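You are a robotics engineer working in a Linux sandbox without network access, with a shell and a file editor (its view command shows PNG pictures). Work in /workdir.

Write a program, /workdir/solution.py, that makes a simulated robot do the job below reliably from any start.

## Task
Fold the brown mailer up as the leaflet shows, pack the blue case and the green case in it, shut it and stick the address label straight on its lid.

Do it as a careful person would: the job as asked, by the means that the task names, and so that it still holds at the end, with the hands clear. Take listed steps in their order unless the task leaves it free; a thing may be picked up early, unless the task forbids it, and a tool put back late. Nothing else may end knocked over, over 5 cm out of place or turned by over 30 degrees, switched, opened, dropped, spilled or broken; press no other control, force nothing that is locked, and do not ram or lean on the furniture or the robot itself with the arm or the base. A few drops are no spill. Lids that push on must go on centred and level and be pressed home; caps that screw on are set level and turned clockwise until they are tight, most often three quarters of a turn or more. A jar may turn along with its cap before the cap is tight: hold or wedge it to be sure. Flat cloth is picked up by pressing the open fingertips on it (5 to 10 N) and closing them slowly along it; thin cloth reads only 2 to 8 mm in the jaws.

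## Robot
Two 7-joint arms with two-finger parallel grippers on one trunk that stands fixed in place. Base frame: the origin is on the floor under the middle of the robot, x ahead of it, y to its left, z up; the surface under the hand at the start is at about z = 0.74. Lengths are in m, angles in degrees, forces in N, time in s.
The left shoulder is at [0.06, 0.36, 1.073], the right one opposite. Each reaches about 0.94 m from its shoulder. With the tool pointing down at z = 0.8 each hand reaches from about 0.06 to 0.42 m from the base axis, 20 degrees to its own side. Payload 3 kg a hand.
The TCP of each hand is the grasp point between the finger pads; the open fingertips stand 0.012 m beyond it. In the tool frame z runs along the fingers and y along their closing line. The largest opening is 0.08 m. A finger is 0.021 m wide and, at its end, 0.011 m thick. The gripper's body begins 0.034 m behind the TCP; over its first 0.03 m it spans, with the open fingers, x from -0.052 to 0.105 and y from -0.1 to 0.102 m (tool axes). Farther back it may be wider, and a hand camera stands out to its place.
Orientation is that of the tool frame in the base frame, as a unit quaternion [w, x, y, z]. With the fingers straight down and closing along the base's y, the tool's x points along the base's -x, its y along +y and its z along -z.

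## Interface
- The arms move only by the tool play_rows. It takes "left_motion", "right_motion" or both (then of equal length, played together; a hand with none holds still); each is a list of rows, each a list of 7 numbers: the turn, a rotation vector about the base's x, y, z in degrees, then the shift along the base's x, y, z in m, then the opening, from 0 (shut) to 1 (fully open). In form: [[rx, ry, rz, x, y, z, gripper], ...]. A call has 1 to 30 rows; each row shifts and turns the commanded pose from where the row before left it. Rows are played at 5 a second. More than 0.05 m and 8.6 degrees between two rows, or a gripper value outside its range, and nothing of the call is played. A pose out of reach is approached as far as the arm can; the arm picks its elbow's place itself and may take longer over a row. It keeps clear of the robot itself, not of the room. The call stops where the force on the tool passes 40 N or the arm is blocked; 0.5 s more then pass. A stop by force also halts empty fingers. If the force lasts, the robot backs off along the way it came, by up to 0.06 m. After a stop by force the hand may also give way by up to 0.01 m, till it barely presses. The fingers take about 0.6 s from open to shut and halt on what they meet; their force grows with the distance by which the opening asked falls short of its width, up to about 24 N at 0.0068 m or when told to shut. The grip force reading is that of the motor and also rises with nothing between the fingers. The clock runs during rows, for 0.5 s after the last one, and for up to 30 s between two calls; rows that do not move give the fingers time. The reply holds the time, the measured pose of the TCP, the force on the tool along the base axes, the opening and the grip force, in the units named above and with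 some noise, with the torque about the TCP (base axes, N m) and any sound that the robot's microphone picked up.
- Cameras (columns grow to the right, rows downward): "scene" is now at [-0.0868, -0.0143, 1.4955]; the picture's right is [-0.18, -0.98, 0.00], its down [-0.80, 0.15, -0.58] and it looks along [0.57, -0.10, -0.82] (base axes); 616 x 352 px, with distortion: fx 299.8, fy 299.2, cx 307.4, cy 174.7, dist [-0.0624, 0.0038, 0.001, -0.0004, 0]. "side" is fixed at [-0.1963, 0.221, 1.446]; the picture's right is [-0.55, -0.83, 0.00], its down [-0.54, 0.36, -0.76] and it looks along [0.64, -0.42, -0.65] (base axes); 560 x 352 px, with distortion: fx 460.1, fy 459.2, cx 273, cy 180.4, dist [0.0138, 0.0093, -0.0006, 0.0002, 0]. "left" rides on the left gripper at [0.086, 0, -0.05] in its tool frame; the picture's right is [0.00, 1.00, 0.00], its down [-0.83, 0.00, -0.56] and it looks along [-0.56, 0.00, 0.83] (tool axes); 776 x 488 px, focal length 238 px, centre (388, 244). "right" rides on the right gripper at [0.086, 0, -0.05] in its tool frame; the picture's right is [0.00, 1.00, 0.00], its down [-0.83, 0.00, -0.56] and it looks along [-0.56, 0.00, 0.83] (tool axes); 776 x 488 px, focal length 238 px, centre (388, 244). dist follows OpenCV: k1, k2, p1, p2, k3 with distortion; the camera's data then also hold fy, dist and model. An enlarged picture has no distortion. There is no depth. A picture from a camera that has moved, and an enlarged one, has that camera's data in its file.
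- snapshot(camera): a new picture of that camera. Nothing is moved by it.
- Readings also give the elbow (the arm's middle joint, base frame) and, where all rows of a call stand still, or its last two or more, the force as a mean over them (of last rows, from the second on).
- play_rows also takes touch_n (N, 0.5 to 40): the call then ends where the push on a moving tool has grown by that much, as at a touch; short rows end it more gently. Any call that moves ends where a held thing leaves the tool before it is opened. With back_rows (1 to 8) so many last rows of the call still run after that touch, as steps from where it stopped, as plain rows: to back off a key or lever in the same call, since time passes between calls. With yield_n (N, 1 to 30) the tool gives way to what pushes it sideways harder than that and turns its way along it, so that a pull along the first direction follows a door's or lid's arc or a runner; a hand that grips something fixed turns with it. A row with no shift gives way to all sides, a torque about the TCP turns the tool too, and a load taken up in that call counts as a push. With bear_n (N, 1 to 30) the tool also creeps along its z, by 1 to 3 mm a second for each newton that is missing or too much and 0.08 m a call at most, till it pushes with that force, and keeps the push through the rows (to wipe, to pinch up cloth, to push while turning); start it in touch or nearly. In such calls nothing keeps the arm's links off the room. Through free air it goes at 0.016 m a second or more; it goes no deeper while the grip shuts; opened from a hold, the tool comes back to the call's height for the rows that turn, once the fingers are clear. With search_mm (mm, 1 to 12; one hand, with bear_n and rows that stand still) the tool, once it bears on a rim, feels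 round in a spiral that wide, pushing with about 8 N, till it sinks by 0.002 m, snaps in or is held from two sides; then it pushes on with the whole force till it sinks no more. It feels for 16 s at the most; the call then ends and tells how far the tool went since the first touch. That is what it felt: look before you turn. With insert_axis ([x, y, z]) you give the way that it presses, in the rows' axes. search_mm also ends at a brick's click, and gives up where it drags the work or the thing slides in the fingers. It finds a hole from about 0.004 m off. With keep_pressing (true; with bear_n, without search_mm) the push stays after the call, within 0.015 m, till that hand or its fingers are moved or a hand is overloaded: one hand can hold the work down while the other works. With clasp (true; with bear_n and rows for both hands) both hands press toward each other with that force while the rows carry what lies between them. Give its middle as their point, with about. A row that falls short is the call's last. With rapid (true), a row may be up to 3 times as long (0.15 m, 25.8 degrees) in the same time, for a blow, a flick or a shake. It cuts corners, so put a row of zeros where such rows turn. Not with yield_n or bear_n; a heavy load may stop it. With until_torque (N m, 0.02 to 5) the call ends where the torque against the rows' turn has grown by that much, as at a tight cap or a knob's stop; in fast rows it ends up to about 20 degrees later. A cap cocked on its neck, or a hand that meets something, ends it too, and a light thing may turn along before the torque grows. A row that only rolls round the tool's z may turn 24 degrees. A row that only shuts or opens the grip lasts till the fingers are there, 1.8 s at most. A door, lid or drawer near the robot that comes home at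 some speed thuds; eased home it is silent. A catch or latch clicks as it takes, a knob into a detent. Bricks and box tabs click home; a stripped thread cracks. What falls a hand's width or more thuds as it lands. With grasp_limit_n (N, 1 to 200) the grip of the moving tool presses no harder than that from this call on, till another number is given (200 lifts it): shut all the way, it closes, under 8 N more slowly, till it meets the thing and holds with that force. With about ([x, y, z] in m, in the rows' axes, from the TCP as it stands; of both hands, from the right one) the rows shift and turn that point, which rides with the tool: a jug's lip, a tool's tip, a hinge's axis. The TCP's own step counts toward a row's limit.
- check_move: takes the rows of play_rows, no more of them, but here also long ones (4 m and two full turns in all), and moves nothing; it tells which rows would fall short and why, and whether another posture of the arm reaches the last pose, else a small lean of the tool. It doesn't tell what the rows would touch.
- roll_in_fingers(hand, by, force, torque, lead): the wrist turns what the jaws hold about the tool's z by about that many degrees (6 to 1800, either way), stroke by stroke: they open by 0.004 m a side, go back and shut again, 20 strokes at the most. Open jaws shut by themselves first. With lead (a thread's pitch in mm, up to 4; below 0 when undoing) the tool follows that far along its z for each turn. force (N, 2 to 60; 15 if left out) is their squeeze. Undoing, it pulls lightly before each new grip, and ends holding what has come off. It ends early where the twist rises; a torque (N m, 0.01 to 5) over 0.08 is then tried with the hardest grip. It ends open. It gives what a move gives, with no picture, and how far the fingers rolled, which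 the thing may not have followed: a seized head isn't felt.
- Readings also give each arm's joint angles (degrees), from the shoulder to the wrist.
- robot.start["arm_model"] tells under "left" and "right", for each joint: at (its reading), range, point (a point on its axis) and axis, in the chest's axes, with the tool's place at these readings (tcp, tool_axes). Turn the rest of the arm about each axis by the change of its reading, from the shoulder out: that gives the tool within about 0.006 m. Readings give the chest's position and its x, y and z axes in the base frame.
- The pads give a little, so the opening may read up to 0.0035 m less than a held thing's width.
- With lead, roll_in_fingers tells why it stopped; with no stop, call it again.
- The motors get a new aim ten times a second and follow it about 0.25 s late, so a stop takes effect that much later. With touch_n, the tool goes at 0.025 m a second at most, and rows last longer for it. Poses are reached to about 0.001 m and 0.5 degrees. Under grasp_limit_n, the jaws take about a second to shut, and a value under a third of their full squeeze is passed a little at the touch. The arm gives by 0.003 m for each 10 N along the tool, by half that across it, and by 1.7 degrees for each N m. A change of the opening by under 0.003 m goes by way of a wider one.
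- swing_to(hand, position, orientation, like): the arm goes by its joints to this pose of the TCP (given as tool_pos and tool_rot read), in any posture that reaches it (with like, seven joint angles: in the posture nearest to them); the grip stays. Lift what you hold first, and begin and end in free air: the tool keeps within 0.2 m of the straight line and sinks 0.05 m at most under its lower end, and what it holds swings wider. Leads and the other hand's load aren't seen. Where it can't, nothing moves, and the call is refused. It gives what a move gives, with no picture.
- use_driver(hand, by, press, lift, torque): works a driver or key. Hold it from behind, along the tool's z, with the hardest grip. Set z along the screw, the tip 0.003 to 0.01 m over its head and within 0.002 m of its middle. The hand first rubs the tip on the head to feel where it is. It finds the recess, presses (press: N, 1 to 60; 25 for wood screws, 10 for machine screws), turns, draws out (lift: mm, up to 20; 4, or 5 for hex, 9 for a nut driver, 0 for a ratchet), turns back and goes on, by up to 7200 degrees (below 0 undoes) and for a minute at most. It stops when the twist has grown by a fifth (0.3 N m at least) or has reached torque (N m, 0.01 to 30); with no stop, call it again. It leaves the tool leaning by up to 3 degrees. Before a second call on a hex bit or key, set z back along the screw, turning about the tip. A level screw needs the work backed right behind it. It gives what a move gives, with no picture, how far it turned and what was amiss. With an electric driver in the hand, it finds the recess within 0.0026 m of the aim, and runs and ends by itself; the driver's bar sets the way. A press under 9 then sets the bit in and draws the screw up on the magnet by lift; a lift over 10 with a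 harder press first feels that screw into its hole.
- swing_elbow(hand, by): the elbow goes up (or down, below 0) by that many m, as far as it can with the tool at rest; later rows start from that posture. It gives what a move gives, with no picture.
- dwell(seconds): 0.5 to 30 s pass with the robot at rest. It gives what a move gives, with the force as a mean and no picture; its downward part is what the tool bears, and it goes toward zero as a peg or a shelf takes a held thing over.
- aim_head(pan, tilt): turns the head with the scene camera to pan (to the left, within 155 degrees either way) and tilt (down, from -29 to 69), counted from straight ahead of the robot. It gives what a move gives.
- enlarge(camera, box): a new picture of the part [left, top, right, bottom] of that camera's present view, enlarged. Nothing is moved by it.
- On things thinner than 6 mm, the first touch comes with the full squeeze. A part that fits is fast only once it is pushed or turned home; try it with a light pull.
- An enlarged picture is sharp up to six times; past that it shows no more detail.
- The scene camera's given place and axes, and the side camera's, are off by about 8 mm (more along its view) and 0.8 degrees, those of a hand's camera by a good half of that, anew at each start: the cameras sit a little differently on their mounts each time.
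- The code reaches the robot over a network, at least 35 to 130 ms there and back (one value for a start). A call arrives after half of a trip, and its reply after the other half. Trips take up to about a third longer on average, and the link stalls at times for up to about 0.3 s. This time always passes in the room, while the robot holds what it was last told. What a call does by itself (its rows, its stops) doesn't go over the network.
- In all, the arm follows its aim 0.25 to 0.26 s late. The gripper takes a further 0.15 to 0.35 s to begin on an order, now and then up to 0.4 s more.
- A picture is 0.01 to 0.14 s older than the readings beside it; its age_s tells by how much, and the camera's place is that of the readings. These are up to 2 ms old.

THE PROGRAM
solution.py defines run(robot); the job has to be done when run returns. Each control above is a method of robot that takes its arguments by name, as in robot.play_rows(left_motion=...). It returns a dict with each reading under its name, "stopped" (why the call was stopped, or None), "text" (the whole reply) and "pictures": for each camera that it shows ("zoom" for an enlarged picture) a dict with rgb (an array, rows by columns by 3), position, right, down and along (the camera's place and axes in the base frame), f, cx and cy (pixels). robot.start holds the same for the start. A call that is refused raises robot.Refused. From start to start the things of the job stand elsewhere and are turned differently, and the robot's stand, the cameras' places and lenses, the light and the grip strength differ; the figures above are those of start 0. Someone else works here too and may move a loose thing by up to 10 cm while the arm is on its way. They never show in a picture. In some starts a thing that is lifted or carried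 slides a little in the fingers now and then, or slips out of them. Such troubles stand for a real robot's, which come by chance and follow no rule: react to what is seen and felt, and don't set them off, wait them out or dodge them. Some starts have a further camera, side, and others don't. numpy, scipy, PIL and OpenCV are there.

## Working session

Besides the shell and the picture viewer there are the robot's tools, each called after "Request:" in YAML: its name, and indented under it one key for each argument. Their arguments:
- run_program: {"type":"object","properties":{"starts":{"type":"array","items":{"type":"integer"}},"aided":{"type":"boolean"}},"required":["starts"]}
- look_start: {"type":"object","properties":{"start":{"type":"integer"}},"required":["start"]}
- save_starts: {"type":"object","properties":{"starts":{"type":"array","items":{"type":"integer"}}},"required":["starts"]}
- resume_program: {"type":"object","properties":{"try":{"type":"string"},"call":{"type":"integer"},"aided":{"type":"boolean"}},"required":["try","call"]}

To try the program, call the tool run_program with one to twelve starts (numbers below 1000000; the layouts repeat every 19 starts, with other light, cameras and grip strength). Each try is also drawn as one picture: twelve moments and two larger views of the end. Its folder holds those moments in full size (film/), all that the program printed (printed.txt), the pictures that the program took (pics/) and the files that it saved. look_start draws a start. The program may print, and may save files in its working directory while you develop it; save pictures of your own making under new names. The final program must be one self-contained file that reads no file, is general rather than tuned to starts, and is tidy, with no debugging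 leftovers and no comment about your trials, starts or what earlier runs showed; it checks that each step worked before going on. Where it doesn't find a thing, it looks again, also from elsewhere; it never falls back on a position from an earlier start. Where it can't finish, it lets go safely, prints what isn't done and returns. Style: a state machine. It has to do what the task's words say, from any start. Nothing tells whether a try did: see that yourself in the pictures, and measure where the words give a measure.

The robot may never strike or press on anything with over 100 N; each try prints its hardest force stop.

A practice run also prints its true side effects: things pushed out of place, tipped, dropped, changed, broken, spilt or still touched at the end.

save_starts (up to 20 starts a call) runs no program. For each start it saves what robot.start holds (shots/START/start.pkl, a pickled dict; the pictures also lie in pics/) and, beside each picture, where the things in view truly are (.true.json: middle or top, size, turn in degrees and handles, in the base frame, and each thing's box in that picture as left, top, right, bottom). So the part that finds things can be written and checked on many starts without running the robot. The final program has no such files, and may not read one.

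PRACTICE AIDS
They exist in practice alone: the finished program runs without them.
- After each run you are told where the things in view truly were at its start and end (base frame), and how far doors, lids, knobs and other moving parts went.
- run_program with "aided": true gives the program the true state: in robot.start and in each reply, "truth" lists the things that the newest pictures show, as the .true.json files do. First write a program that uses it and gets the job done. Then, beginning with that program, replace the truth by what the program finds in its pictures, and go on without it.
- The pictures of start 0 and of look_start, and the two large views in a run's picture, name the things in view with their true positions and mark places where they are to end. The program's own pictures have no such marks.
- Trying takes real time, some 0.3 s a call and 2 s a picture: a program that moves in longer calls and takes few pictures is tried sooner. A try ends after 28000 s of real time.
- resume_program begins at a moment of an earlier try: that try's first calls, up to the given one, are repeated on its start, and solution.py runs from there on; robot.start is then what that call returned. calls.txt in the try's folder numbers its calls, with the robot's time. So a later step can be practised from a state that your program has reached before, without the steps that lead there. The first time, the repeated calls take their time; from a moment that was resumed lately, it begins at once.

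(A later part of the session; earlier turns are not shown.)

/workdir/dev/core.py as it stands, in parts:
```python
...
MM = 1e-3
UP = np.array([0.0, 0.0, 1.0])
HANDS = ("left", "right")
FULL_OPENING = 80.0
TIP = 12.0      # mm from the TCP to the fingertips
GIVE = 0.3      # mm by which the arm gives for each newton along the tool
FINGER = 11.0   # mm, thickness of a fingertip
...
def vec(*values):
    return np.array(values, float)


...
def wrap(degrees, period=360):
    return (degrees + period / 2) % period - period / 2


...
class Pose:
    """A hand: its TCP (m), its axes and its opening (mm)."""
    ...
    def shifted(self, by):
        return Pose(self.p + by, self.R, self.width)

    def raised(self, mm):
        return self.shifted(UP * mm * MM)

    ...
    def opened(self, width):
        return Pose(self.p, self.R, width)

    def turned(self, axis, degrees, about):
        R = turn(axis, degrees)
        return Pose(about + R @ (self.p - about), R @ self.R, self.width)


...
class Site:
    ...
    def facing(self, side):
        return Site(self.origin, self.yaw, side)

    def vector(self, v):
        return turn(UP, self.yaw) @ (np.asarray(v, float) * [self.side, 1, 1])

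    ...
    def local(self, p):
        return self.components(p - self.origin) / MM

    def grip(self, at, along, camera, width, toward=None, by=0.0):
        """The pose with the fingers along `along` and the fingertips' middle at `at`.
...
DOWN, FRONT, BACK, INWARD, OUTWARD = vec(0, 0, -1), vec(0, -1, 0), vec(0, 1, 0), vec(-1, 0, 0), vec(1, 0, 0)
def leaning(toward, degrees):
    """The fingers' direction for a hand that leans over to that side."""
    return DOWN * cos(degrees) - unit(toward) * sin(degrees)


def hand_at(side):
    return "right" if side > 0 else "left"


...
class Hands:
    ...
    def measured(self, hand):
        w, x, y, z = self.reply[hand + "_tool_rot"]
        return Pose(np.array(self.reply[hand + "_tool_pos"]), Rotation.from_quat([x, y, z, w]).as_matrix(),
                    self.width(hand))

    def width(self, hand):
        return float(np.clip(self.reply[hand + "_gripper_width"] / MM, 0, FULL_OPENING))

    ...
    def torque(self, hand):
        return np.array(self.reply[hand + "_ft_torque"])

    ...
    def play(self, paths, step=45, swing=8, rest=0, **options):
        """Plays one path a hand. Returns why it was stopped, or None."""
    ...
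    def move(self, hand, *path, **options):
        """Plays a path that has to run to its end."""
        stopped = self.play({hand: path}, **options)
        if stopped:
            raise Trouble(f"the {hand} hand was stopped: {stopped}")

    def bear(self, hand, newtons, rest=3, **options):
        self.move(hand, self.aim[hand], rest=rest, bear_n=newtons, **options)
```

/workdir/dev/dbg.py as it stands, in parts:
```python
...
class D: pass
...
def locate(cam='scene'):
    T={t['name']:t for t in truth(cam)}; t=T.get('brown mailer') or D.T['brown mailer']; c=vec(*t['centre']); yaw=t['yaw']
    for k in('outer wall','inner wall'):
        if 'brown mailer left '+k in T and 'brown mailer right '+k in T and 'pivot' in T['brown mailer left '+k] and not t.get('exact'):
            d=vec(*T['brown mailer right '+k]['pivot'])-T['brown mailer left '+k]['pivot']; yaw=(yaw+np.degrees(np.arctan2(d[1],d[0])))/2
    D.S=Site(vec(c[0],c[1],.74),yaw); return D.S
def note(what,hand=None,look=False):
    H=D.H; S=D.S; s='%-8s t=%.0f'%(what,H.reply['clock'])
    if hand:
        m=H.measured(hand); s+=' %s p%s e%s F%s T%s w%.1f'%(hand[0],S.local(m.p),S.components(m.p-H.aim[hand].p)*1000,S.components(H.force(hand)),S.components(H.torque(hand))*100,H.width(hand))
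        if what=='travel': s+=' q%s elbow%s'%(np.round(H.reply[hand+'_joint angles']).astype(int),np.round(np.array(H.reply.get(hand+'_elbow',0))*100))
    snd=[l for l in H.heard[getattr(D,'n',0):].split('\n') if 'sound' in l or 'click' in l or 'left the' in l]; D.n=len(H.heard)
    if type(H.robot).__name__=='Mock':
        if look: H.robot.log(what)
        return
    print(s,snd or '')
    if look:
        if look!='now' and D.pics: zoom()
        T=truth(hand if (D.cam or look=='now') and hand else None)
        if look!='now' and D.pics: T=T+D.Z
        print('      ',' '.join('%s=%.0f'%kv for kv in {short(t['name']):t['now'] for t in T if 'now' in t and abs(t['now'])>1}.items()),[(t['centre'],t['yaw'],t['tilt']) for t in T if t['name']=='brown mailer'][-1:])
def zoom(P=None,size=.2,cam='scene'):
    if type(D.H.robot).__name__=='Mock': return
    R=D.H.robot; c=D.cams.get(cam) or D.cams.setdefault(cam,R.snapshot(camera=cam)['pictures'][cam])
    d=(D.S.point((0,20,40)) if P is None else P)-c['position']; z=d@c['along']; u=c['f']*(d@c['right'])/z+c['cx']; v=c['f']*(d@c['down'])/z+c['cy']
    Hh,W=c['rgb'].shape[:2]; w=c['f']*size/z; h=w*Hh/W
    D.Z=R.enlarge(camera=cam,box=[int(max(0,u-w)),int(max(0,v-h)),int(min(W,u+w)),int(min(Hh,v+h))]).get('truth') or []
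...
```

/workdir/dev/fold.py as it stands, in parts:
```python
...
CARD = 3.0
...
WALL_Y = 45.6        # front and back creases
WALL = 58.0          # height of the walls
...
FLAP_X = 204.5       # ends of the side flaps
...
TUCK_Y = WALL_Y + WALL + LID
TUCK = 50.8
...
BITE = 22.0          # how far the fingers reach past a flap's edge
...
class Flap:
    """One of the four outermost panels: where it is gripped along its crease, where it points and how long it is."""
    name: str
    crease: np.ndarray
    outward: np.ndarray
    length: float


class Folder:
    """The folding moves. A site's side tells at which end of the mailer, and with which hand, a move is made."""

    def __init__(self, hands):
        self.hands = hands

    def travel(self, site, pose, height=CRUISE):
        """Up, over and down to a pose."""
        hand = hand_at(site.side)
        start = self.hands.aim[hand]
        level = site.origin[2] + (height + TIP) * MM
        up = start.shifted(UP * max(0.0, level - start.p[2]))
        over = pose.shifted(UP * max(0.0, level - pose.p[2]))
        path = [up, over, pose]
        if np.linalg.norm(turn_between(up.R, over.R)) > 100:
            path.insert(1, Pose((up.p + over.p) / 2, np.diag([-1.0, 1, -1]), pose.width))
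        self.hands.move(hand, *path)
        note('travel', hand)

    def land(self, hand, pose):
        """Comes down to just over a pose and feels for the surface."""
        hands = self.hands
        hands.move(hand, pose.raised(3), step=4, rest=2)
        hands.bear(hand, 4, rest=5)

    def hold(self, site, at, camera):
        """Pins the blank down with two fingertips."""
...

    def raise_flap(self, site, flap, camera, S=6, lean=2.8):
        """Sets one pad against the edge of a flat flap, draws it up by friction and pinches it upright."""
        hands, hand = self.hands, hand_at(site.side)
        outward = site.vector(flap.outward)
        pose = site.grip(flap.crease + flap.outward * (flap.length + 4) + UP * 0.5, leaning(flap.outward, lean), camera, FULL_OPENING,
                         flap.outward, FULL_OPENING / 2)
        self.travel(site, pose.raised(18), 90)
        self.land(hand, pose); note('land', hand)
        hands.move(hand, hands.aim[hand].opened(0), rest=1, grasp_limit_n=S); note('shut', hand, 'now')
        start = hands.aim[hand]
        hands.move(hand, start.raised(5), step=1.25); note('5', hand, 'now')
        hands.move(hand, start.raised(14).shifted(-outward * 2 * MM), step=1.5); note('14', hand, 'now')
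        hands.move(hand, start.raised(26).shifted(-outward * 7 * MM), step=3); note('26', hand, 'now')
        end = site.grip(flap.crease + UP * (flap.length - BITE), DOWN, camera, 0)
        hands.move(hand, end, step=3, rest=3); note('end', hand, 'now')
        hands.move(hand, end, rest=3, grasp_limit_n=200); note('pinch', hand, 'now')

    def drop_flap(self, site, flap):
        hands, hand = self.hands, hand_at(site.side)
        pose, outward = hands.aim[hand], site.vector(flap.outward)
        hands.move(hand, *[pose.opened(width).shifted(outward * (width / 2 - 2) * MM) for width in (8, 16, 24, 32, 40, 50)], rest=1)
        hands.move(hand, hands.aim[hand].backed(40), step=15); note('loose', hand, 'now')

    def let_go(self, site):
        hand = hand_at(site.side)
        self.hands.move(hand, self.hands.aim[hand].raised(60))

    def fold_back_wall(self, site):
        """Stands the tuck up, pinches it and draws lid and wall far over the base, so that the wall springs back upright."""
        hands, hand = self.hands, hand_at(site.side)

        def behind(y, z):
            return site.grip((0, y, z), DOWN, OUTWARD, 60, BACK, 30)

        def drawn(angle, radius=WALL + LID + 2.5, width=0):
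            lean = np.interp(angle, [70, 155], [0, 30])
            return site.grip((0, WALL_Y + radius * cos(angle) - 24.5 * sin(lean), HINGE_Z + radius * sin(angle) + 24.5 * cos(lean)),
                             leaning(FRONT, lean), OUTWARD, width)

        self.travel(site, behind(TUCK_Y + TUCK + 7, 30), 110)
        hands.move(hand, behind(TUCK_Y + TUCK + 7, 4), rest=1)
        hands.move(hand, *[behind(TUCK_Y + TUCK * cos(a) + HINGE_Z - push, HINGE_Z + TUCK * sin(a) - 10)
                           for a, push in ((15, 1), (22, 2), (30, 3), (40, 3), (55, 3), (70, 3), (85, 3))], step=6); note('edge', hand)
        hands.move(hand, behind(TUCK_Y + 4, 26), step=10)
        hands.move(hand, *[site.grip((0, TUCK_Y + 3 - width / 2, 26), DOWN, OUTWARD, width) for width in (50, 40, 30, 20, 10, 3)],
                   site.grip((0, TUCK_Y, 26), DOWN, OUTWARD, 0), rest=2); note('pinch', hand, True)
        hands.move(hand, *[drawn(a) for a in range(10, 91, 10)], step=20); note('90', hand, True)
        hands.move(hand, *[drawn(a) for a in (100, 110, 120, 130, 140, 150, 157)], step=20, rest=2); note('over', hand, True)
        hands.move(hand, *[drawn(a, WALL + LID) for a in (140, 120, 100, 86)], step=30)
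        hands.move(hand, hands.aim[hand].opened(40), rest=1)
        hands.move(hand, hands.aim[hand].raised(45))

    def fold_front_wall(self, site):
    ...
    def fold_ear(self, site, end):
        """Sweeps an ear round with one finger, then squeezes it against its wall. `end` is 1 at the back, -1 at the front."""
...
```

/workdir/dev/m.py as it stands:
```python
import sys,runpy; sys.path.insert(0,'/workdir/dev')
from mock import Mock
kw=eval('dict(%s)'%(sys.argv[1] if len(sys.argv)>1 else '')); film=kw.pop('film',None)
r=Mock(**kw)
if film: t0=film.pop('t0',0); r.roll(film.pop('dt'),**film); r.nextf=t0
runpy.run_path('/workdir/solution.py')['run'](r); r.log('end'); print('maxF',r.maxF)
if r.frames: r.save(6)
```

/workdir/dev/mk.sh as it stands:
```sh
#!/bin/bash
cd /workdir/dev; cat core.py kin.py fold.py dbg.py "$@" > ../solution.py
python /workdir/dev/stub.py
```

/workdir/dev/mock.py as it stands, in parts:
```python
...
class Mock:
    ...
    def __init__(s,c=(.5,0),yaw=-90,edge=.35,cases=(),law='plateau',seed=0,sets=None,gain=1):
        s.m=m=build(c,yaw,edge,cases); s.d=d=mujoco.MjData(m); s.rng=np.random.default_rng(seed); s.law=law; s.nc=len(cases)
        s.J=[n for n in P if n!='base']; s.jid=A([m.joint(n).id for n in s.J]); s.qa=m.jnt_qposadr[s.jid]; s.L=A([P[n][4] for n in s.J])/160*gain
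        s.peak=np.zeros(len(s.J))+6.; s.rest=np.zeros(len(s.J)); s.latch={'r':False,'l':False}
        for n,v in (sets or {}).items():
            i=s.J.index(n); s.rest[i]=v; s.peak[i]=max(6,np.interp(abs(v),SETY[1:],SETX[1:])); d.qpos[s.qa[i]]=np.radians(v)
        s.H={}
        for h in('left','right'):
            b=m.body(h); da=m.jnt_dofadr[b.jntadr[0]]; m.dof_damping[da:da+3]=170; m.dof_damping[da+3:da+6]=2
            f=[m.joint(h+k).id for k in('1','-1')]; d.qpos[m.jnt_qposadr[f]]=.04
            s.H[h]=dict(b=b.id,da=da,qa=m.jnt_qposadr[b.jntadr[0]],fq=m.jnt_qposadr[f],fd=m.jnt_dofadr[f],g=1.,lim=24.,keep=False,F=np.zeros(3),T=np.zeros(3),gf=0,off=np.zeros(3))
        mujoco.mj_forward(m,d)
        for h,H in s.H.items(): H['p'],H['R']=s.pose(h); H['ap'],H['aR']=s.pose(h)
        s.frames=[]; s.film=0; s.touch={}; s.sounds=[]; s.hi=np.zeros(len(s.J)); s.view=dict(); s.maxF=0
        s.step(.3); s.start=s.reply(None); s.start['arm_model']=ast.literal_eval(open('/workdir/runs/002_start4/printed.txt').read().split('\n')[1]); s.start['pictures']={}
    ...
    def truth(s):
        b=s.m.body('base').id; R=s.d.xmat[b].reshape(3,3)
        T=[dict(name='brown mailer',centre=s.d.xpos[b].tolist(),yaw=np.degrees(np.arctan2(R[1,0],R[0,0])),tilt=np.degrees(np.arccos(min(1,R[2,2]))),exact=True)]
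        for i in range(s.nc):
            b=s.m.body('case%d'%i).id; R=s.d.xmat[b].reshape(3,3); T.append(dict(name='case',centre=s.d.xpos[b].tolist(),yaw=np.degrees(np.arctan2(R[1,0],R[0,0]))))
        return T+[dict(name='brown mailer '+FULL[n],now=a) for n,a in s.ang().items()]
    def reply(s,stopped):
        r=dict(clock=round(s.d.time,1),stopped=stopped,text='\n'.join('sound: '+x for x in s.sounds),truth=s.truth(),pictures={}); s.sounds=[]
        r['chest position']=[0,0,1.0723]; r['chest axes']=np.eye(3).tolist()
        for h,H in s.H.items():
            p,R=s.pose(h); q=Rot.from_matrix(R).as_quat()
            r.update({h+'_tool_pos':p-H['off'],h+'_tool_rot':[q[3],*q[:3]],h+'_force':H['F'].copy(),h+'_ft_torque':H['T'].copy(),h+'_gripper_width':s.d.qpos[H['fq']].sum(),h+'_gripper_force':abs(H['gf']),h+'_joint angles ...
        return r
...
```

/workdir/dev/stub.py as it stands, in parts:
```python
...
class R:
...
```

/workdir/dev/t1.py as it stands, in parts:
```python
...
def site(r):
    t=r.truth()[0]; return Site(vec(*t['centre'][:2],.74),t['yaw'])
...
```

```bash
cd /workdir/dev; python - <<'E'
s=open('fold.py').read()
a=s.index('    def raise_flap('); b=s.index('    def drop_flap(')
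s=s[:a]+'''    def load_centre(self, hand, toward):
        """How far (mm) to that side of the TCP the fingertips' push acts."""
        force, tips = self.hands.force(hand), self.hands.measured(hand).R[:, 2] * TIP * MM
        moment = self.hands.torque(hand) - np.cross(tips, force)
        return moment @ np.cross(toward, UP) / max(force[2], 1.0) / MM

    def lift_flap(self, site, edge, outward, camera, S=9, N=15):
        """Bends a flat flap up: one fingertip pins the card, the other pad squeezes the flap's edge, and the hand rocks over."""
        hands, hand = self.hands, hand_at(site.side)
        pose = site.grip(vec(*edge, 0.5) + outward * 4, leaning(outward, 2.4), camera, FULL_OPENING, outward, FULL_OPENING / 2)
        outward = site.vector(outward)
        axis = np.cross(outward, UP)
        self.travel(site, pose.raised(18), 70)
        self.land(hand, pose); c=[self.load_centre(hand, outward)]
        hands.move(hand, hands.aim[hand].opened(73), bear_n=4, grasp_limit_n=S)
        hands.bear(hand, N)
        for _ in range(3):
            centre = self.load_centre(hand, outward); c.append(centre)
            if -15 < centre < 30:
                break
            pose = hands.aim[hand]
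            hands.move(hand, pose.turned(axis, 0.6 * np.sign(centre), pose.p), rest=3, bear_n=N)
        hands.move(hand, hands.aim[hand].opened(0), bear_n=N)
        pose, w = hands.aim[hand], hands.width(hand); c.append(self.load_centre(hand, outward)); f=hands.force(hand)[2]
        pivot = hands.measured(hand).p - (outward * (w / 2 + 8) + UP * TIP) * MM
        angles = np.cumsum([0.5, 0.5, 1, 1, 1, 1, 1.5, 1.5] + [2] * 10)
        st=hands.play({hand: [pose.turned(axis, angle, pivot) for angle in angles]}, bear_n=N)
        print('LIFT S',S,'N',N,'c',np.round(c),'w %.1f F %.0f'%(w,f),(st or '')[:22],'-> w %.1f F %.0f'%(hands.width(hand),hands.force(hand)[2]),end=' '); truth(hand)
        pose = hands.aim[hand].opened(hands.width(hand) + 4).raised(GIVE * N + 2)
        hands.move(hand, pose, rest=1, grasp_limit_n=200)
        away = outward * MM
        hands.move(hand, pose.raised(8).shifted(6 * away), pose.raised(14).shifted(26 * away), pose.raised(40).shifted(32 * away), step=7, rest=1)

'''+s[b:]
s=s.replace("        note('travel', hand)\n","")
open('fold.py','w').write(s)
E
cat > e17.py <<'E'
def main(H,F,S):
    D.pics=False
    H.move('left',Pose(vec(.45,.36,1.0),np.diag([-1.,1,-1]),80))
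    for name,edge,out,cam,s,n in (('right lid wing',(121,155),OUTWARD,FRONT,9,15),('right back ear',(121,68),OUTWARD,FRONT,6,10),('right front ear',(121,-68),OUTWARD,FRONT,6,10),('right inner wall',(204.5,-24),OUTWARD,FRONT,9,15),
          ('left front ear',(-121,-68),INWARD,FRONT,9,15),('left inner wall',(-204.5,-24),INWARD,FRONT,6,10),('tuck flap',(0,242),BACK,OUTWARD,9,15),('front wall',(30,-103.5),FRONT,OUTWARD,9,15)):
        S=locate('scene'); F.lift_flap(S,edge,out,cam,s,n); a=D.T.get('brown mailer '+name,{}).get('now'); truth('right'); S2=locate('scene')
        print(name,a,'set',D.T.get('brown mailer '+name,{}).get('now'),'moved',S.local(S2.origin)[:2],'t',H.reply['clock'])
E
./mk.sh e17.py; cd ..; time python dev/m.py "c=(.528,-.121),yaw=-104,edge=.3" | cut -c1-200
```

```text
stub ok 73 []
LIFT S 9 N 15 c [51. 14.  8.] w 69.3 F 15  -> w 41.7 F 6 right lid wing 16.444278930939944 set 16.436252886657986 moved [ 2.  -0.1] t 18.8
LIFT S 6 N 10 c [51. 20. 15.] w 70.4 F 10  -> w 21.5 F 0 right back ear 15.988248717343453 set 15.98828147471466 moved [8.2 0.1] t 35.6
LIFT S 6 N 10 c [51. 22. 15.] w 70.5 F 10  -> w 36.8 F -0 right front ear 20.815071740028316 set 20.815042594856333 moved [ 2.  -0.1] t 52.5
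LIFT S 9 N 15 c [51. 15.  9.] w 69.1 F 15  -> w 55.0 F 14 right inner wall 21.76857271587247 set 7.760497520161236 moved [-8.5 -0.3] t 69.3
LIFT S 9 N 15 c [51. 16.  8.] w 67.8 F 15  -> w 34.4 F 4 left front ear 19.911154441910675 set 19.875369326430796 moved [-2.7  0.3] t 86.7
LIFT S 6 N 10 c [51. 21. 12.] w 68.7 F 10  -> w 58.0 F 9 left inner wall 12.175064046083625 set 6.500218194101736 moved [4.9 0.2] t 103.5
LIFT S 9 N 15 c [51. 15.  8.] w 68.8 F 15  -> w 0.0 F 3 tuck flap 6.631686438550551 set 6.65180281599244 moved [ 0.  18.9] t 122.0
LIFT S 9 N 15 c [51. 14.  7.] w 68.4 F 15  -> w 17.6 F -0 front wall 10.575215803120537 set 10.575209153518431 moved [-0.1 -9.7] t 139.4
end        t=139 fw=11(29) tuck=7(21) rfe=21(46) rbe=16(38) rwt=2(11) riw=8(23) rw=16(39) lfe=20(45) lwt=3(13) liw=7(20) | at 35.6 -128.8 z0.1 yaw-13.8 tilt0  | Rfin-table:10 Rfin-lid:12 Rpad-rw:6 Rfi
maxF 16.85168925388066
real	1m12.538s
user	1m11.477s
sys	0m0.201s
```

Request:
run_program:
  starts: [8]
  aided: true

```text
start 8: the program ran to its end; ended at 194 s after 106 calls; force stops 0; side effects: none; picture: runs/033_start8/film.png
truly, at the start (base frame, m): brown mailer middle [0.528, -0.121, 0.741], turned -104.0 degrees; case middle [0.734, 0.2, 0.748], turned 80.0 degrees; brown mailer inside top [0.532, -0.122, 0.743], turned -104.0 degrees; case middle [0.669, 0.064, 0.748], turned -111.0 degrees; address label middle [0.65, -0.473, 0.815], turned -63.0 degrees; brown mailer left inner wall middle [0.571, 0.051, 0.741], turned to -0.0 degrees (shut 90.0, open 0.0); guide pin middle [0.54, 0.315, 0.792], turned -90.0 degrees; brown mailer left wall top middle [0.563, 0.02, 0.741], turned to -0.0 degrees (shut 90.0, open 0.0); small black plate middle [0.655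, 0.325, 0.76], turned -90.0 degrees; guide pin middle [0.49, 0.315, 0.792], turned -90.0 degrees; brown mailer left outer wall middle [0.555, -0.011, 0.741], turned to -0.0 degrees (shut 90.0, open 0.0); brown mailer left back ear middle [0.623, -0.042, 0.741], turned to 0.0 degrees (shut 90.0, open 0.0); pin block middle [0.515, 0.315, 0.752], turned -90.0 degrees; brown mailer right inner wall middle [0.486, -0.292, 0.741], turned to -0.0 degrees (shut 90.0, open 0.0); brown mailer right wall top middle [0.494, -0.261, 0.741], turned to -0.0 degrees (shut 90.0, open 0.0); brown mailer right back ear middle [0.575, -0.235, 0.741], turned to 0.0 degrees (shut 90.0, open 0.0)
truly, at the end (base frame, m): brown mailer middle [0.529, -0.112, 0.742], turned -104.0 degrees; case middle [0.734, 0.2, 0.748], turned 80.0 degrees; brown mailer inside top [0.533, -0.113, 0.743], turned -104.0 degrees; case middle [0.669, 0.064, 0.748], turned -111.0 degrees; address label middle [0.65, -0.473, 0.815], turned -63.0 degrees; brown mailer front wall middle [0.458, -0.094, 0.747], turned to 10.3 degrees (shut 90.0, open 0.0); brown mailer right front ear middle [0.435, -0.191, 0.748], turned to 5.5 degrees (shut 90.0, open 0.0); brown mailer right outer wall middle [0.502, -0.221, 0.742], turned to 0.7 degrees (shut 90.0, open 0.0); brown mailer left front ear middle [0.484, 0.001, 0.752], turned to 17.2 degrees (shut 90.0, open 0.0); brown mailer right wall top middle [0.494, -0.253, 0.742], turned to 0.4 degrees (shut 90.0, open 0.0); brown mailer right inner wall middle [0.486, -0.283, 0.745], turned to 3.4 degrees (shut 90.0, open 0.0); brown mailer left outer wall middle [0.557, -0.003, 0.742], turned to 0.2 degrees (shut 90.0, open 0.0); brown mailer back wall middle [0.602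, -0.131, 0.742], turned to 0.0 degrees (shut 90.0, open 0.0); brown mailer right back ear middle [0.576, -0.227, 0.742], turned to 0.4 degrees (shut 90.0, open 0.0); brown mailer left wall top middle [0.565, 0.028, 0.742], turned to -0.4 degrees (shut 90.0, open 0.0); guide pin middle [0.49, 0.315, 0.792], turned -90.0 degrees
truly, parts that move: brown mailer left inner wall turns from 90 (shut) to 0 (open) degrees: -0 at the start, -0 to -0 on the way, -0 at the end; brown mailer left wall top turns from 90 (shut) to 0 (open) degrees: -0 at the start, -0 to -0 on the way, -0 at the end; brown mailer left outer wall turns from 90 (shut) to 0 (open) degrees: -0 at the start, -0 to -0 on the way, -0 at the end; brown mailer left back ear turns from 90 (shut) to 0 (open) degrees: 0 at the start, 0 to 0 on the way, 0 at the end; brown mailer right inner wall turns from 90 (shut) to 0 (open) degrees: -0 at the start, -0 to -0 on the way, -0 at the end; brown mailer right wall top turns from 90 (shut) to 0 (open) degrees: -0 at the start, -0 to -0 on the way, -0 at the end; brown mailer right back ear turns from 90 (shut) to 0 (open) degrees: 0 at the start, 0 to 0 on the way, 0 at the end; brown mailer right outer wall turns from 90 (shut) to 0 (open) degrees: -0 at the start, -0 to -0 on the way, -0 at the end
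LIFT S 9 N 15 c [72. 23.  6.] w 67.2 F 15  -> w 61.5 F 20 right lid wing 39.3 set 15.1 moved [ 1.5 -1.7] t 26.2
LIFT S 6 N 10 c [44. 18. -2.] w 54.0 F 8  -> w 14.8 F 6 right back ear 0.4 set 0.4 moved [6.1 0.5] t 49.6
LIFT S 6 N 10 c [ 64.  29. -23.] w 39.4 F 8  -> w 24.3 F 9 right front ear 5.3 set 5.3 moved [-9.7  1.7] t 73.3
LIFT S 9 N 15 c [36. 14.  9.] w 67.4 F 12  -> w 64.5 F 22 right inner wall 18.8 set 2.9 moved [-1.  -0.2] t 97.0
LIFT S 9 N 15 c [72. 24. -4.] w 60.8 F 14  -> w 54.8 F 21 left front ear 43.7 set 17.2 moved [2.7 1.7] t 121.2
LIFT S 6 N 10 c [ 51.  12. -23.] w 46.0 F 8  -> w 0.0 F 3 left inner wall 0.5 set 0.5 moved [-7.5  1.3] t 144.8
LIFT S 9 N 15 c [ 51.  16. -13.] w 57.4 F 13  -> w 55.0 F 19 tuck flap 33.0 set 11.0 moved [-1.2 -7.5] t 169.5
LIFT S 9 N 15 c [41. 23.  2.] w 63.5 F 14  -> w 60.6 F 24 front wall 31.2 set 10.3 moved [0.2 3.2] t 194.0
```

```bash
cd /workdir
cd dev; python - <<'E'
s=open('fold.py').read()
a=s.index('    def lift_flap('); b=s.index('    def drop_flap(')
s=s[:a]+'''    def lift_flap(self, site, flap, camera, S=9, N=18):
        """Bends a flat flap up: one fingertip pins the card, the other pad squeezes the flap's edge, and the hand rocks over."""
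        hands, hand = self.hands, hand_at(site.side)
        lean = np.degrees(CARD / (flap.span + FINGER)) + 0.1
        pose = site.grip(flap.crease + flap.outward * (flap.length + 4) + UP * 0.5, leaning(flap.outward, lean), camera, flap.span + 10,
                         flap.outward, flap.span / 2 + 5)
        outward = site.vector(flap.outward)
        axis = np.cross(outward, UP)
        self.travel(site, pose.raised(18), 70)
        self.land(hand, pose); c=[self.load_centre(hand, outward)]
        hands.move(hand, hands.aim[hand].opened(flap.span + 3), bear_n=4, grasp_limit_n=S)
        hands.bear(hand, N)
        for _ in range(4):
            centre = self.load_centre(hand, outward) / (flap.span / 2 + FINGER / 2); c.append(centre*100)
            if -0.5 < centre < 0.35:
                break
            pose = hands.aim[hand]
            hands.move(hand, pose.turned(axis, 0.5 * np.sign(centre), pose.p), rest=2, bear_n=N)
        hands.move(hand, hands.aim[hand].opened(0), bear_n=N)
        pose, w = hands.aim[hand], hands.width(hand); c.append(self.load_centre(hand, outward)); f=hands.force(hand)[2]
        pivot = hands.measured(hand).p - (outward * (w / 2 + 8) + UP * TIP) * MM
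        angles = np.cumsum([0.5, 0.5, 1, 1, 1, 1, 1.5, 1.5] + [2] * 13)
        st=hands.play({hand: [pose.turned(axis, angle, pivot) for angle in angles]}, bear_n=N)
        print('LIFT S',S,'N',N,'c',np.round(c),'w %.1f F %.0f'%(w,f),(st or '')[:22],'-> w %.1f F %.0f'%(hands.width(hand),hands.force(hand)[2]),end=' '); note('',None,'now' and hand)
        pose = hands.aim[hand].opened(hands.width(hand) + 4).raised(GIVE * N + 2)
        hands.move(hand, pose, rest=1, grasp_limit_n=200)
        away = outward * MM
        hands.move(hand, pose.raised(8).shifted(6 * away), pose.raised(14).shifted(26 * away), pose.raised(40).shifted(32 * away), step=7, rest=1)

    def pinch_upright(self, site, flap, camera):
        """Stands a lifted flap up with one pad, against the other hand's hold, and pinches it."""
        hands, hand = self.hands, hand_at(site.side)
        outward = site.vector(flap.outward)
        pose = site.grip(flap.crease + flap.outward * (flap.length + 5) + UP * 2, leaning(flap.outward, 6), camera, FULL_OPENING,
                         flap.outward, FULL_OPENING / 2)
        self.travel(site, pose.raised(20), 90)
        hands.move(hand, pose, step=4, rest=2)
        hands.move(hand, pose.opened(0), grasp_limit_n=3); note('pad', hand, 'now')
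        end = site.grip(flap.crease + UP * (flap.length - BITE), DOWN, camera, 0)
        hands.move(hand, pose.opened(0).raised(18).shifted(-outward * 5 * MM), step=2.5); note('mid', hand, 'now')
        hands.move(hand, end, step=3, rest=3); note('end', hand, 'now')
        hands.move(hand, end, rest=2, grasp_limit_n=200); note('pinch', hand, 'now')

'''+s[b:]
s=s.replace("    length: float\n","    length: float\n    span: float\n")
s=s.replace("class Folder:",'''FRONT_WALL = Flap("front wall", vec(30, -WALL_Y, 0), FRONT, WALL, 70)
TUCK_FLAP = Flap("tuck flap", vec(0, TUCK_Y, 0), BACK, TUCK, 64)
SIDE_FLAP = Flap("side flap", vec(148, -24, 0), OUTWARD, FLAP_X - 148, 52)


class Folder:''')
a=s.index("        def behind(y, z):"); b=s.index("        def drawn(")
s=s[:a]+s[b:]
a=s.index("        self.travel(site, behind(TUCK_Y"); b=s.index("        hands.move(hand, *[drawn(a) for a in range(10")
s=s[:a]+"        self.pinch_upright(site, TUCK_FLAP, OUTWARD)\n"+s[b:]
open('fold.py','w').write(s)
s=open('dbg.py').read()
s=s.replace("        if look!='now' and D.pics: zoom()\n","        if look is True and D.pics: zoom()\n").replace("T=truth(hand if (D.cam or look=='now') and hand else None)","T=truth(look if look in HANDS else hand if (D.cam or look=='now') and hand else None)").replace("        if look!='now' and D.pics: T=T+D.Z","        if look is True and D.pics: T=T+D.Z")
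s=s.replace("    print(s,snd or '')\n","    print(s,snd or '',end='' if look else '\\n')\n").replace("print('      ',' '.join","print(' |',' '.join").replace("[(t['centre'],t['yaw'],t['tilt']) for t in T if t['name']=='brown mailer'][-1:])","*['@%s %.0f %.0f'%(S.local(vec(*t['centre'])).round(),wrap(t['yaw']-S.yaw),t['tilt']) for t in T if t['name']=='brown mailer'][-1:])")
open('dbg.py','w').write(s)
E
cat > e18.py <<'E'
def here(side=1): truth('right' if side>0 else 'left'); return locate('scene').facing(side)
def main(H,F,S):
    F.lift_flap(here(-1),SIDE_FLAP,FRONT); note('set',None,'left')
    H.move('left',H.aim['left'].raised(80).shifted(vec(0,.08,0)))
    F.lift_flap(here(),SIDE_FLAP,FRONT); note('set',None,'right')
    F.lift_flap(here(),FRONT_WALL,OUTWARD); note('set',None,'right')
    F.lift_flap(here(),TUCK_FLAP,OUTWARD); note('set',None,'right')
    F.hold(here(-1),(180,0),OUTWARD)
    F.fold_back_wall(here()); note('BACK','right',True)
    F.fold_front_wall(here()); note('FRONT','right',True)
    F.fold_ear(here(),-1); note('EAR','right',True)
    F.fold_ear(here(),1); note('EAR','right',True)
    F.let_go(S.facing(-1)); note('left',None,'left')
E
./mk.sh e18.py; cd ..; sed -i 's/^SETX=.*/SETX=[0,14,21,31,40,58,88,113,132,141,147,180,400]; SETY=[0,0,4,10,15.5,27,44.5,59,72,78,83,104,320]/; s/s.peak=np.zeros(len(s.J))+6./s.peak=np.zeros(len(s.J))+14./; s/s.peak\[i\]=max(6,/s.peak[i]=max(14,/' dev/mock.py;  time python dev/m.py "c=(.528,-.121),yaw=-104,edge=.3" | cut -c1-200
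```

```text
stub ok 74 []
LIFT S 9 N 18 c [42. 44. -0. -4.] w 51.5 F 18  -> w 44.3 F 21            t=16 liw=33 | at 27.8 -121.8 z0.1 yaw-13.7 tilt0  | Lfin-table:7 Lfin-liw:11 Lfin-lwt:12 Lfin-low:1 Lpad-liw:11
set        t=19 liw=11(33) | at 28.0 -122.4 z0.0 yaw-13.7 tilt0  | Lfin-lwt:13 Lpad-liw:4 Lfin-liw:9
LIFT S 9 N 18 c [42. 43. -1. -4.] w 51.4 F 18  -> w 44.3 F 21            t=36 riw=33 liw=11 | at 28.2 -121.6 z0.1 yaw-14.0 tilt0  | Rfin-table:8 Rfin-riw:12 Rfin-rwt:12 Rfin-row:2 Rpad-riw:10
set        t=39 riw=11(33) liw=11 | at 28.5 -120.7 z0.0 yaw-13.9 tilt0  | Rfin-riw:8 Rpad-riw:1 Rfin-rwt:9
LIFT S 9 N 18 c [51. 19.  5.] w 72.0 F 18  -> w 9.5 F 0            t=55 fw=12(36) riw=11 liw=11 | at 17.0 -117.8 z0.1 yaw-14.0 tilt0  | Rfin-table:6 Rfin-base:14 Rpad-fw:7
set        t=58 fw=12 riw=11 liw=11 | at 17.0 -117.8 z0.0 yaw-14.0 tilt0  | 
LIFT S 9 N 18 c [48. 24.  5.] w 64.0 F 18  -> w 0.1 F 4            t=73 fw=12 tuck=11(32) riw=11 liw=11 | at 26.9 -120.3 z0.0 yaw-14.0 tilt0  | Rfin-table:8 Rfin-lid:13 Rpad-tuck:6 Rbod-bw:2
set        t=76 fw=12 tuck=11 riw=11 liw=11 | at 27.1 -120.3 z0.1 yaw-14.0 tilt0  | Rbod-bw:2
pad        t=90 fw=12 tuck=11 riw=11 lwt=-6 liw=6 | at 27.0 -120.5 z0.8 yaw-14.0 tilt0  | Lfin-liw:3 Rpad-tuck:1
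mid        t=93 fw=12 lid=2 tuck=29 riw=11 lwt=-6 liw=6 | at 24.2 -119.5 z0.2 yaw-14.8 tilt0  | Rpad-tuck:5 Lfin-liw:3
end        t=95 fw=12 tuck=51 riw=11 lwt=-6 liw=6 | at 21.6 -118.5 z0.9 yaw-15.5 tilt0  | Rpad-tuck:6 Lfin-liw:3
pinch      t=96 fw=12 tuck=83 riw=11 lwt=-5 liw=5 | at 21.5 -118.6 z0.5 yaw-15.5 tilt0  | Rpad-tuck:21 Lfin-liw:3 Rfin-tuck:1
90         t=100 fw=12 bw=75 lid=19 tuck=7(83) riw=11 low=-4 lwt=-4 liw=7 | at 23.2 -119.3 z1.8 yaw-15.0 tilt1  | Rpad-tuck:17 Lfin-liw:4
over       t=103 fw=12 bw=137 lid=31 tuck=-42(7) rbe=-3 riw=11 lbe=-3 low=-3 lwt=-4 liw=6 | at 24.4 -120.3 z1.4 yaw-14.5 tilt1  | Rpad-tuck:16 Lfin-liw:3
BACK       t=108 fw=12 bw=75(137) lid=11(32) tuck=-2(5) riw=11 lwt=-5 liw=6 | at 25.3 -120.6 z0.7 yaw-14.2 tilt0  | Rpad-tuck:16 Lfin-liw:4
over       t=119 fw=123 bw=75 lid=11 tuck=-2 riw=11 lwt=-6 liw=5 | at 43.3 -124.3 z0.0 yaw-8.9 tilt0  | Lfin-liw:4 Rfin-fw:6
FRONT      t=121 fw=66(123) bw=75 lid=11 tuck=-2 riw=11 lwt=-5 liw=6 | at 46.7 -124.7 z0.7 yaw-7.9 tilt0  | Rfin-fw:6 Lfin-liw:4
swept      t=130 fw=70(87) bw=75 lid=11 tuck=-2 rfe=128 riw=11 lwt=-6 liw=6 | at 52.1 -125.2 z0.4 yaw-6.2 tilt0  | Lfin-liw:4 Rfin-rfe:4 Rpad-rfe:2
squeezed   t=133 fw=79 bw=75 lid=11 tuck=-2 rfe=163 riw=11 low=-2 lwt=-5 liw=6 | at 48.5 -124.7 z0.9 yaw-7.2 tilt1  | Rfin-rfe:2 Rpad-rfe:9 Lfin-liw:3 Rfin-fw:4 Rpad-fw:6
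EAR        t=136 fw=66(79) bw=75 lid=11 tuck=-2 rfe=95(163) riw=11 lwt=-5 liw=6 | at 48.5 -124.7 z0.7 yaw-7.2 tilt0  | Rpad-fw:2 Rpad-rfe:5 Lfin-liw:3 Rfin-rfe:1
swept      t=141 fw=66 bw=78(94) lid=11 tuck=-2 rfe=95 rbe=130 riw=11 lwt=-6 liw=6 | at 44.6 -123.9 z0.3 yaw-8.4 tilt0  | Lfin-liw:3 Rfin-rbe:4 Rpad-rbe:3
squeezed   t=145 fw=66 bw=80 lid=11 tuck=-2 rfe=95 rbe=162 riw=11 rw=0(10) lwt=-6 liw=5 | at 47.6 -124.2 z0.0 yaw-7.5 tilt0  | Rpad-rbe:4 Lfin-liw:3 Rbod-rw:2 Rpad-bw:5
EAR        t=147 fw=66 bw=75 lid=11 tuck=-2 rfe=95 rbe=93(162) riw=11 lwt=-5 liw=6 | at 47.7 -124.2 z0.7 yaw-7.5 tilt0  | Rpad-bw:2 Rpad-rbe:3 Lfin-liw:3 Rbod-rw:0 Rfin-rbe:1
left       t=148 fw=66 bw=75 lid=11 tuck=-2 rfe=95 rbe=93 riw=11 liw=11 | at 47.7 -124.0 z0.0 yaw-7.5 tilt0  | Lfin-liw:3
end        t=148 fw=66 bw=75 lid=11 tuck=-2 rfe=95 rbe=93 riw=11 liw=11 | at 47.7 -124.0 z0.0 yaw-7.5 tilt0  | 
maxF 24.58064432442887
real	1m17.217s
user	1m16.414s
sys	0m0.220s
```

Request:
run_program:
  starts: [8]
  aided: true

```text
start 8: the program ran to its end; ended at 65 s after 40 calls; force stops 1, the hardest at 40 N; side effects: order box is still touched; picture: runs/034_start8/film.png
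truly, at the start (base frame, m): brown mailer middle [0.528, -0.121, 0.741], turned -104.0 degrees; case middle [0.734, 0.2, 0.748], turned 80.0 degrees; brown mailer inside top [0.532, -0.122, 0.743], turned -104.0 degrees; case middle [0.669, 0.064, 0.748], turned -111.0 degrees; address label middle [0.65, -0.473, 0.815], turned -63.0 degrees; brown mailer left inner wall middle [0.571, 0.051, 0.741], turned to -0.0 degrees (shut 90.0, open 0.0); guide pin middle [0.54, 0.315, 0.792], turned -90.0 degrees; brown mailer left wall top middle [0.563, 0.02, 0.741], turned to -0.0 degrees (shut 90.0, open 0.0); small black plate middle [0.655, 0.325, 0.76], turned -90.0 degrees; guide pin middle [0.49, 0.315, 0.792], turned -90.0 degrees; brown mailer left outer wall middle [0.555, -0.011, 0.741], turned to -0.0 degrees (shut 90.0, open 0.0); brown mailer left back ear middle [0.623, -0.042, 0.741], turned to 0.0 degrees (shut 90.0, open 0.0); pin block middle [0.515, 0.315, 0.752], turned -90.0 degrees; brown mailer right inner wall middle [0.486, -0.292, 0.741], turned to -0.0 degrees (shut 90.0, open 0.0); brown mailer right wall top middle [0.494, -0.261, 0.741], turned to -0.0 degrees (shut 90.0, open 0.0); brown mailer right back ear middle [0.575, -0.235, 0.741], turned to 0.0 degrees (shut 90.0, open 0.0)
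truly, at the end (base frame, m): brown mailer middle [0.526, -0.116, 0.742], turned -104.0 degrees; case middle [0.734, 0.2, 0.748], turned 80.0 degrees; brown mailer inside top [0.529, -0.117, 0.743], turned -104.0 degrees; case middle [0.669, 0.064, 0.748], turned -111.0 degrees; address label middle [0.65, -0.473, 0.815], turned -63.0 degrees; brown mailer front wall middle [0.454, -0.098, 0.742], turned to 0.2 degrees (shut 90.0, open 0.0); brown mailer right front ear middle [0.431, -0.195, 0.742], turned to 0.0 degrees (shut 90.0, open 0.0); brown mailer right outer wall middle [0.498, -0.225, 0.742], turned to 0.1 degrees (shut 90.0, open 0.0); brown mailer left front ear middle [0.479, -0.002, 0.742], turned to 0.0 degrees (shut 90.0, open 0.0); brown mailer right wall top middle [0.491, -0.256, 0.742], turned to 0.1 degrees (shut 90.0, open 0.0); brown mailer back wall middle [0.598, -0.134, 0.742], turned to -0.0 degrees (shut 90.0, open 0.0); brown mailer left outer wall middle [0.553, -0.007, 0.742], turned to 0.0 degrees (shut 90.0, open 0.0); brown mailer right back ear middle [0.572, -0.23, 0.742], turned to 0.0 degrees (shut 90.0, open 0.0); brown mailer right inner wall middle [0.483, -0.286, 0.746], turned to 8.3 degrees (shut 90.0, open 0.0); brown mailer left inner wall middle [0.568, 0.055, 0.744], turned to 4.6 degrees (shut 90.0, open 0.0); guide pin middle [0.54, 0.315, 0.792], turned -90.0 degrees
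truly, parts that move: brown mailer left inner wall turns from 90 (shut) to 0 (open) degrees: -0 at the start, -0 to 0.3 on the way, 0.3 at the end; brown mailer left wall top turns from 90 (shut) to 0 (open) degrees: -0 at the start, -0 to -0 on the way, 0 at the end; brown mailer left outer wall turns from 90 (shut) to 0 (open) degrees: -0 at the start, -0 to -0 on the way, -0 at the end; brown mailer left back ear turns from 90 (shut) to 0 (open) degrees: 0 at the start, 0 to 0 on the way, 0 at the end; brown mailer right inner wall turns from 90 (shut) to 0 (open) degrees: -0 at the start, -0 to -0 on the way, -0 at the end; brown mailer right wall top turns from 90 (shut) to 0 (open) degrees: -0 at the start, -0 to -0 on the way, -0 at the end; brown mailer right back ear turns from 90 (shut) to 0 (open) degrees: 0 at the start, 0 to 0 on the way, 0 at the end; brown mailer left front ear turns from 90 (shut) to 0 (open) degrees: -0 at the start, -0 to -0 on the way, -0 at the end
LIFT S 9 N 18 c [33. 29. 14.] w 54.6 F 16  -> w 53.3 F 26          t=20  | liw=22 lwt=12 @[1. 0. 2.] -0 0
set      t=24  | liw=5 lwt=1 @[-2. -4.  2.] -0 0
LIFT S 9 N 18 c [44. 40. -1. -7.] w 51.3 F 16  -> w 50.1 F 27          t=47  | riw=28 rwt=6 liw=5 @[-1.  1.  2.] 0 0
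set      t=52  | riw=8 liw=5 lwt=1 @[-2. -0.  2.] 0 0
TROUBLE the right hand was stopped: stopped in row 1 (right hand): the force on the tool passed its limit at 40 N (the readings are from after the stop); the commanded pose is now the measured one ["right joints allow a turn about the tool's z of: [210.0, -210.0]", 'stops so far: 1, the hardest at 40 N', 'stopped in row 1 (right hand): the force on the tool passed its limit at 40 N (the readings are from after the stop); the commanded pose is now the measured one']
trouble  t=65 l p[-273.3  -41.1  144.9] e[0. 0. 0.] F[ 0.7 -0.4 -0.9] T[ 2.4 -1.5 -1. ] w57.2 
trouble  t=65 r p[ 29.3 -67.7  13.6] e[0. 0. 0.] F[-0.3  0.9  0.1] T[-2.4  1.5 -3. ] w72.8  | riw=8 liw=5 @[-0.  1.  2.] 0 0
```

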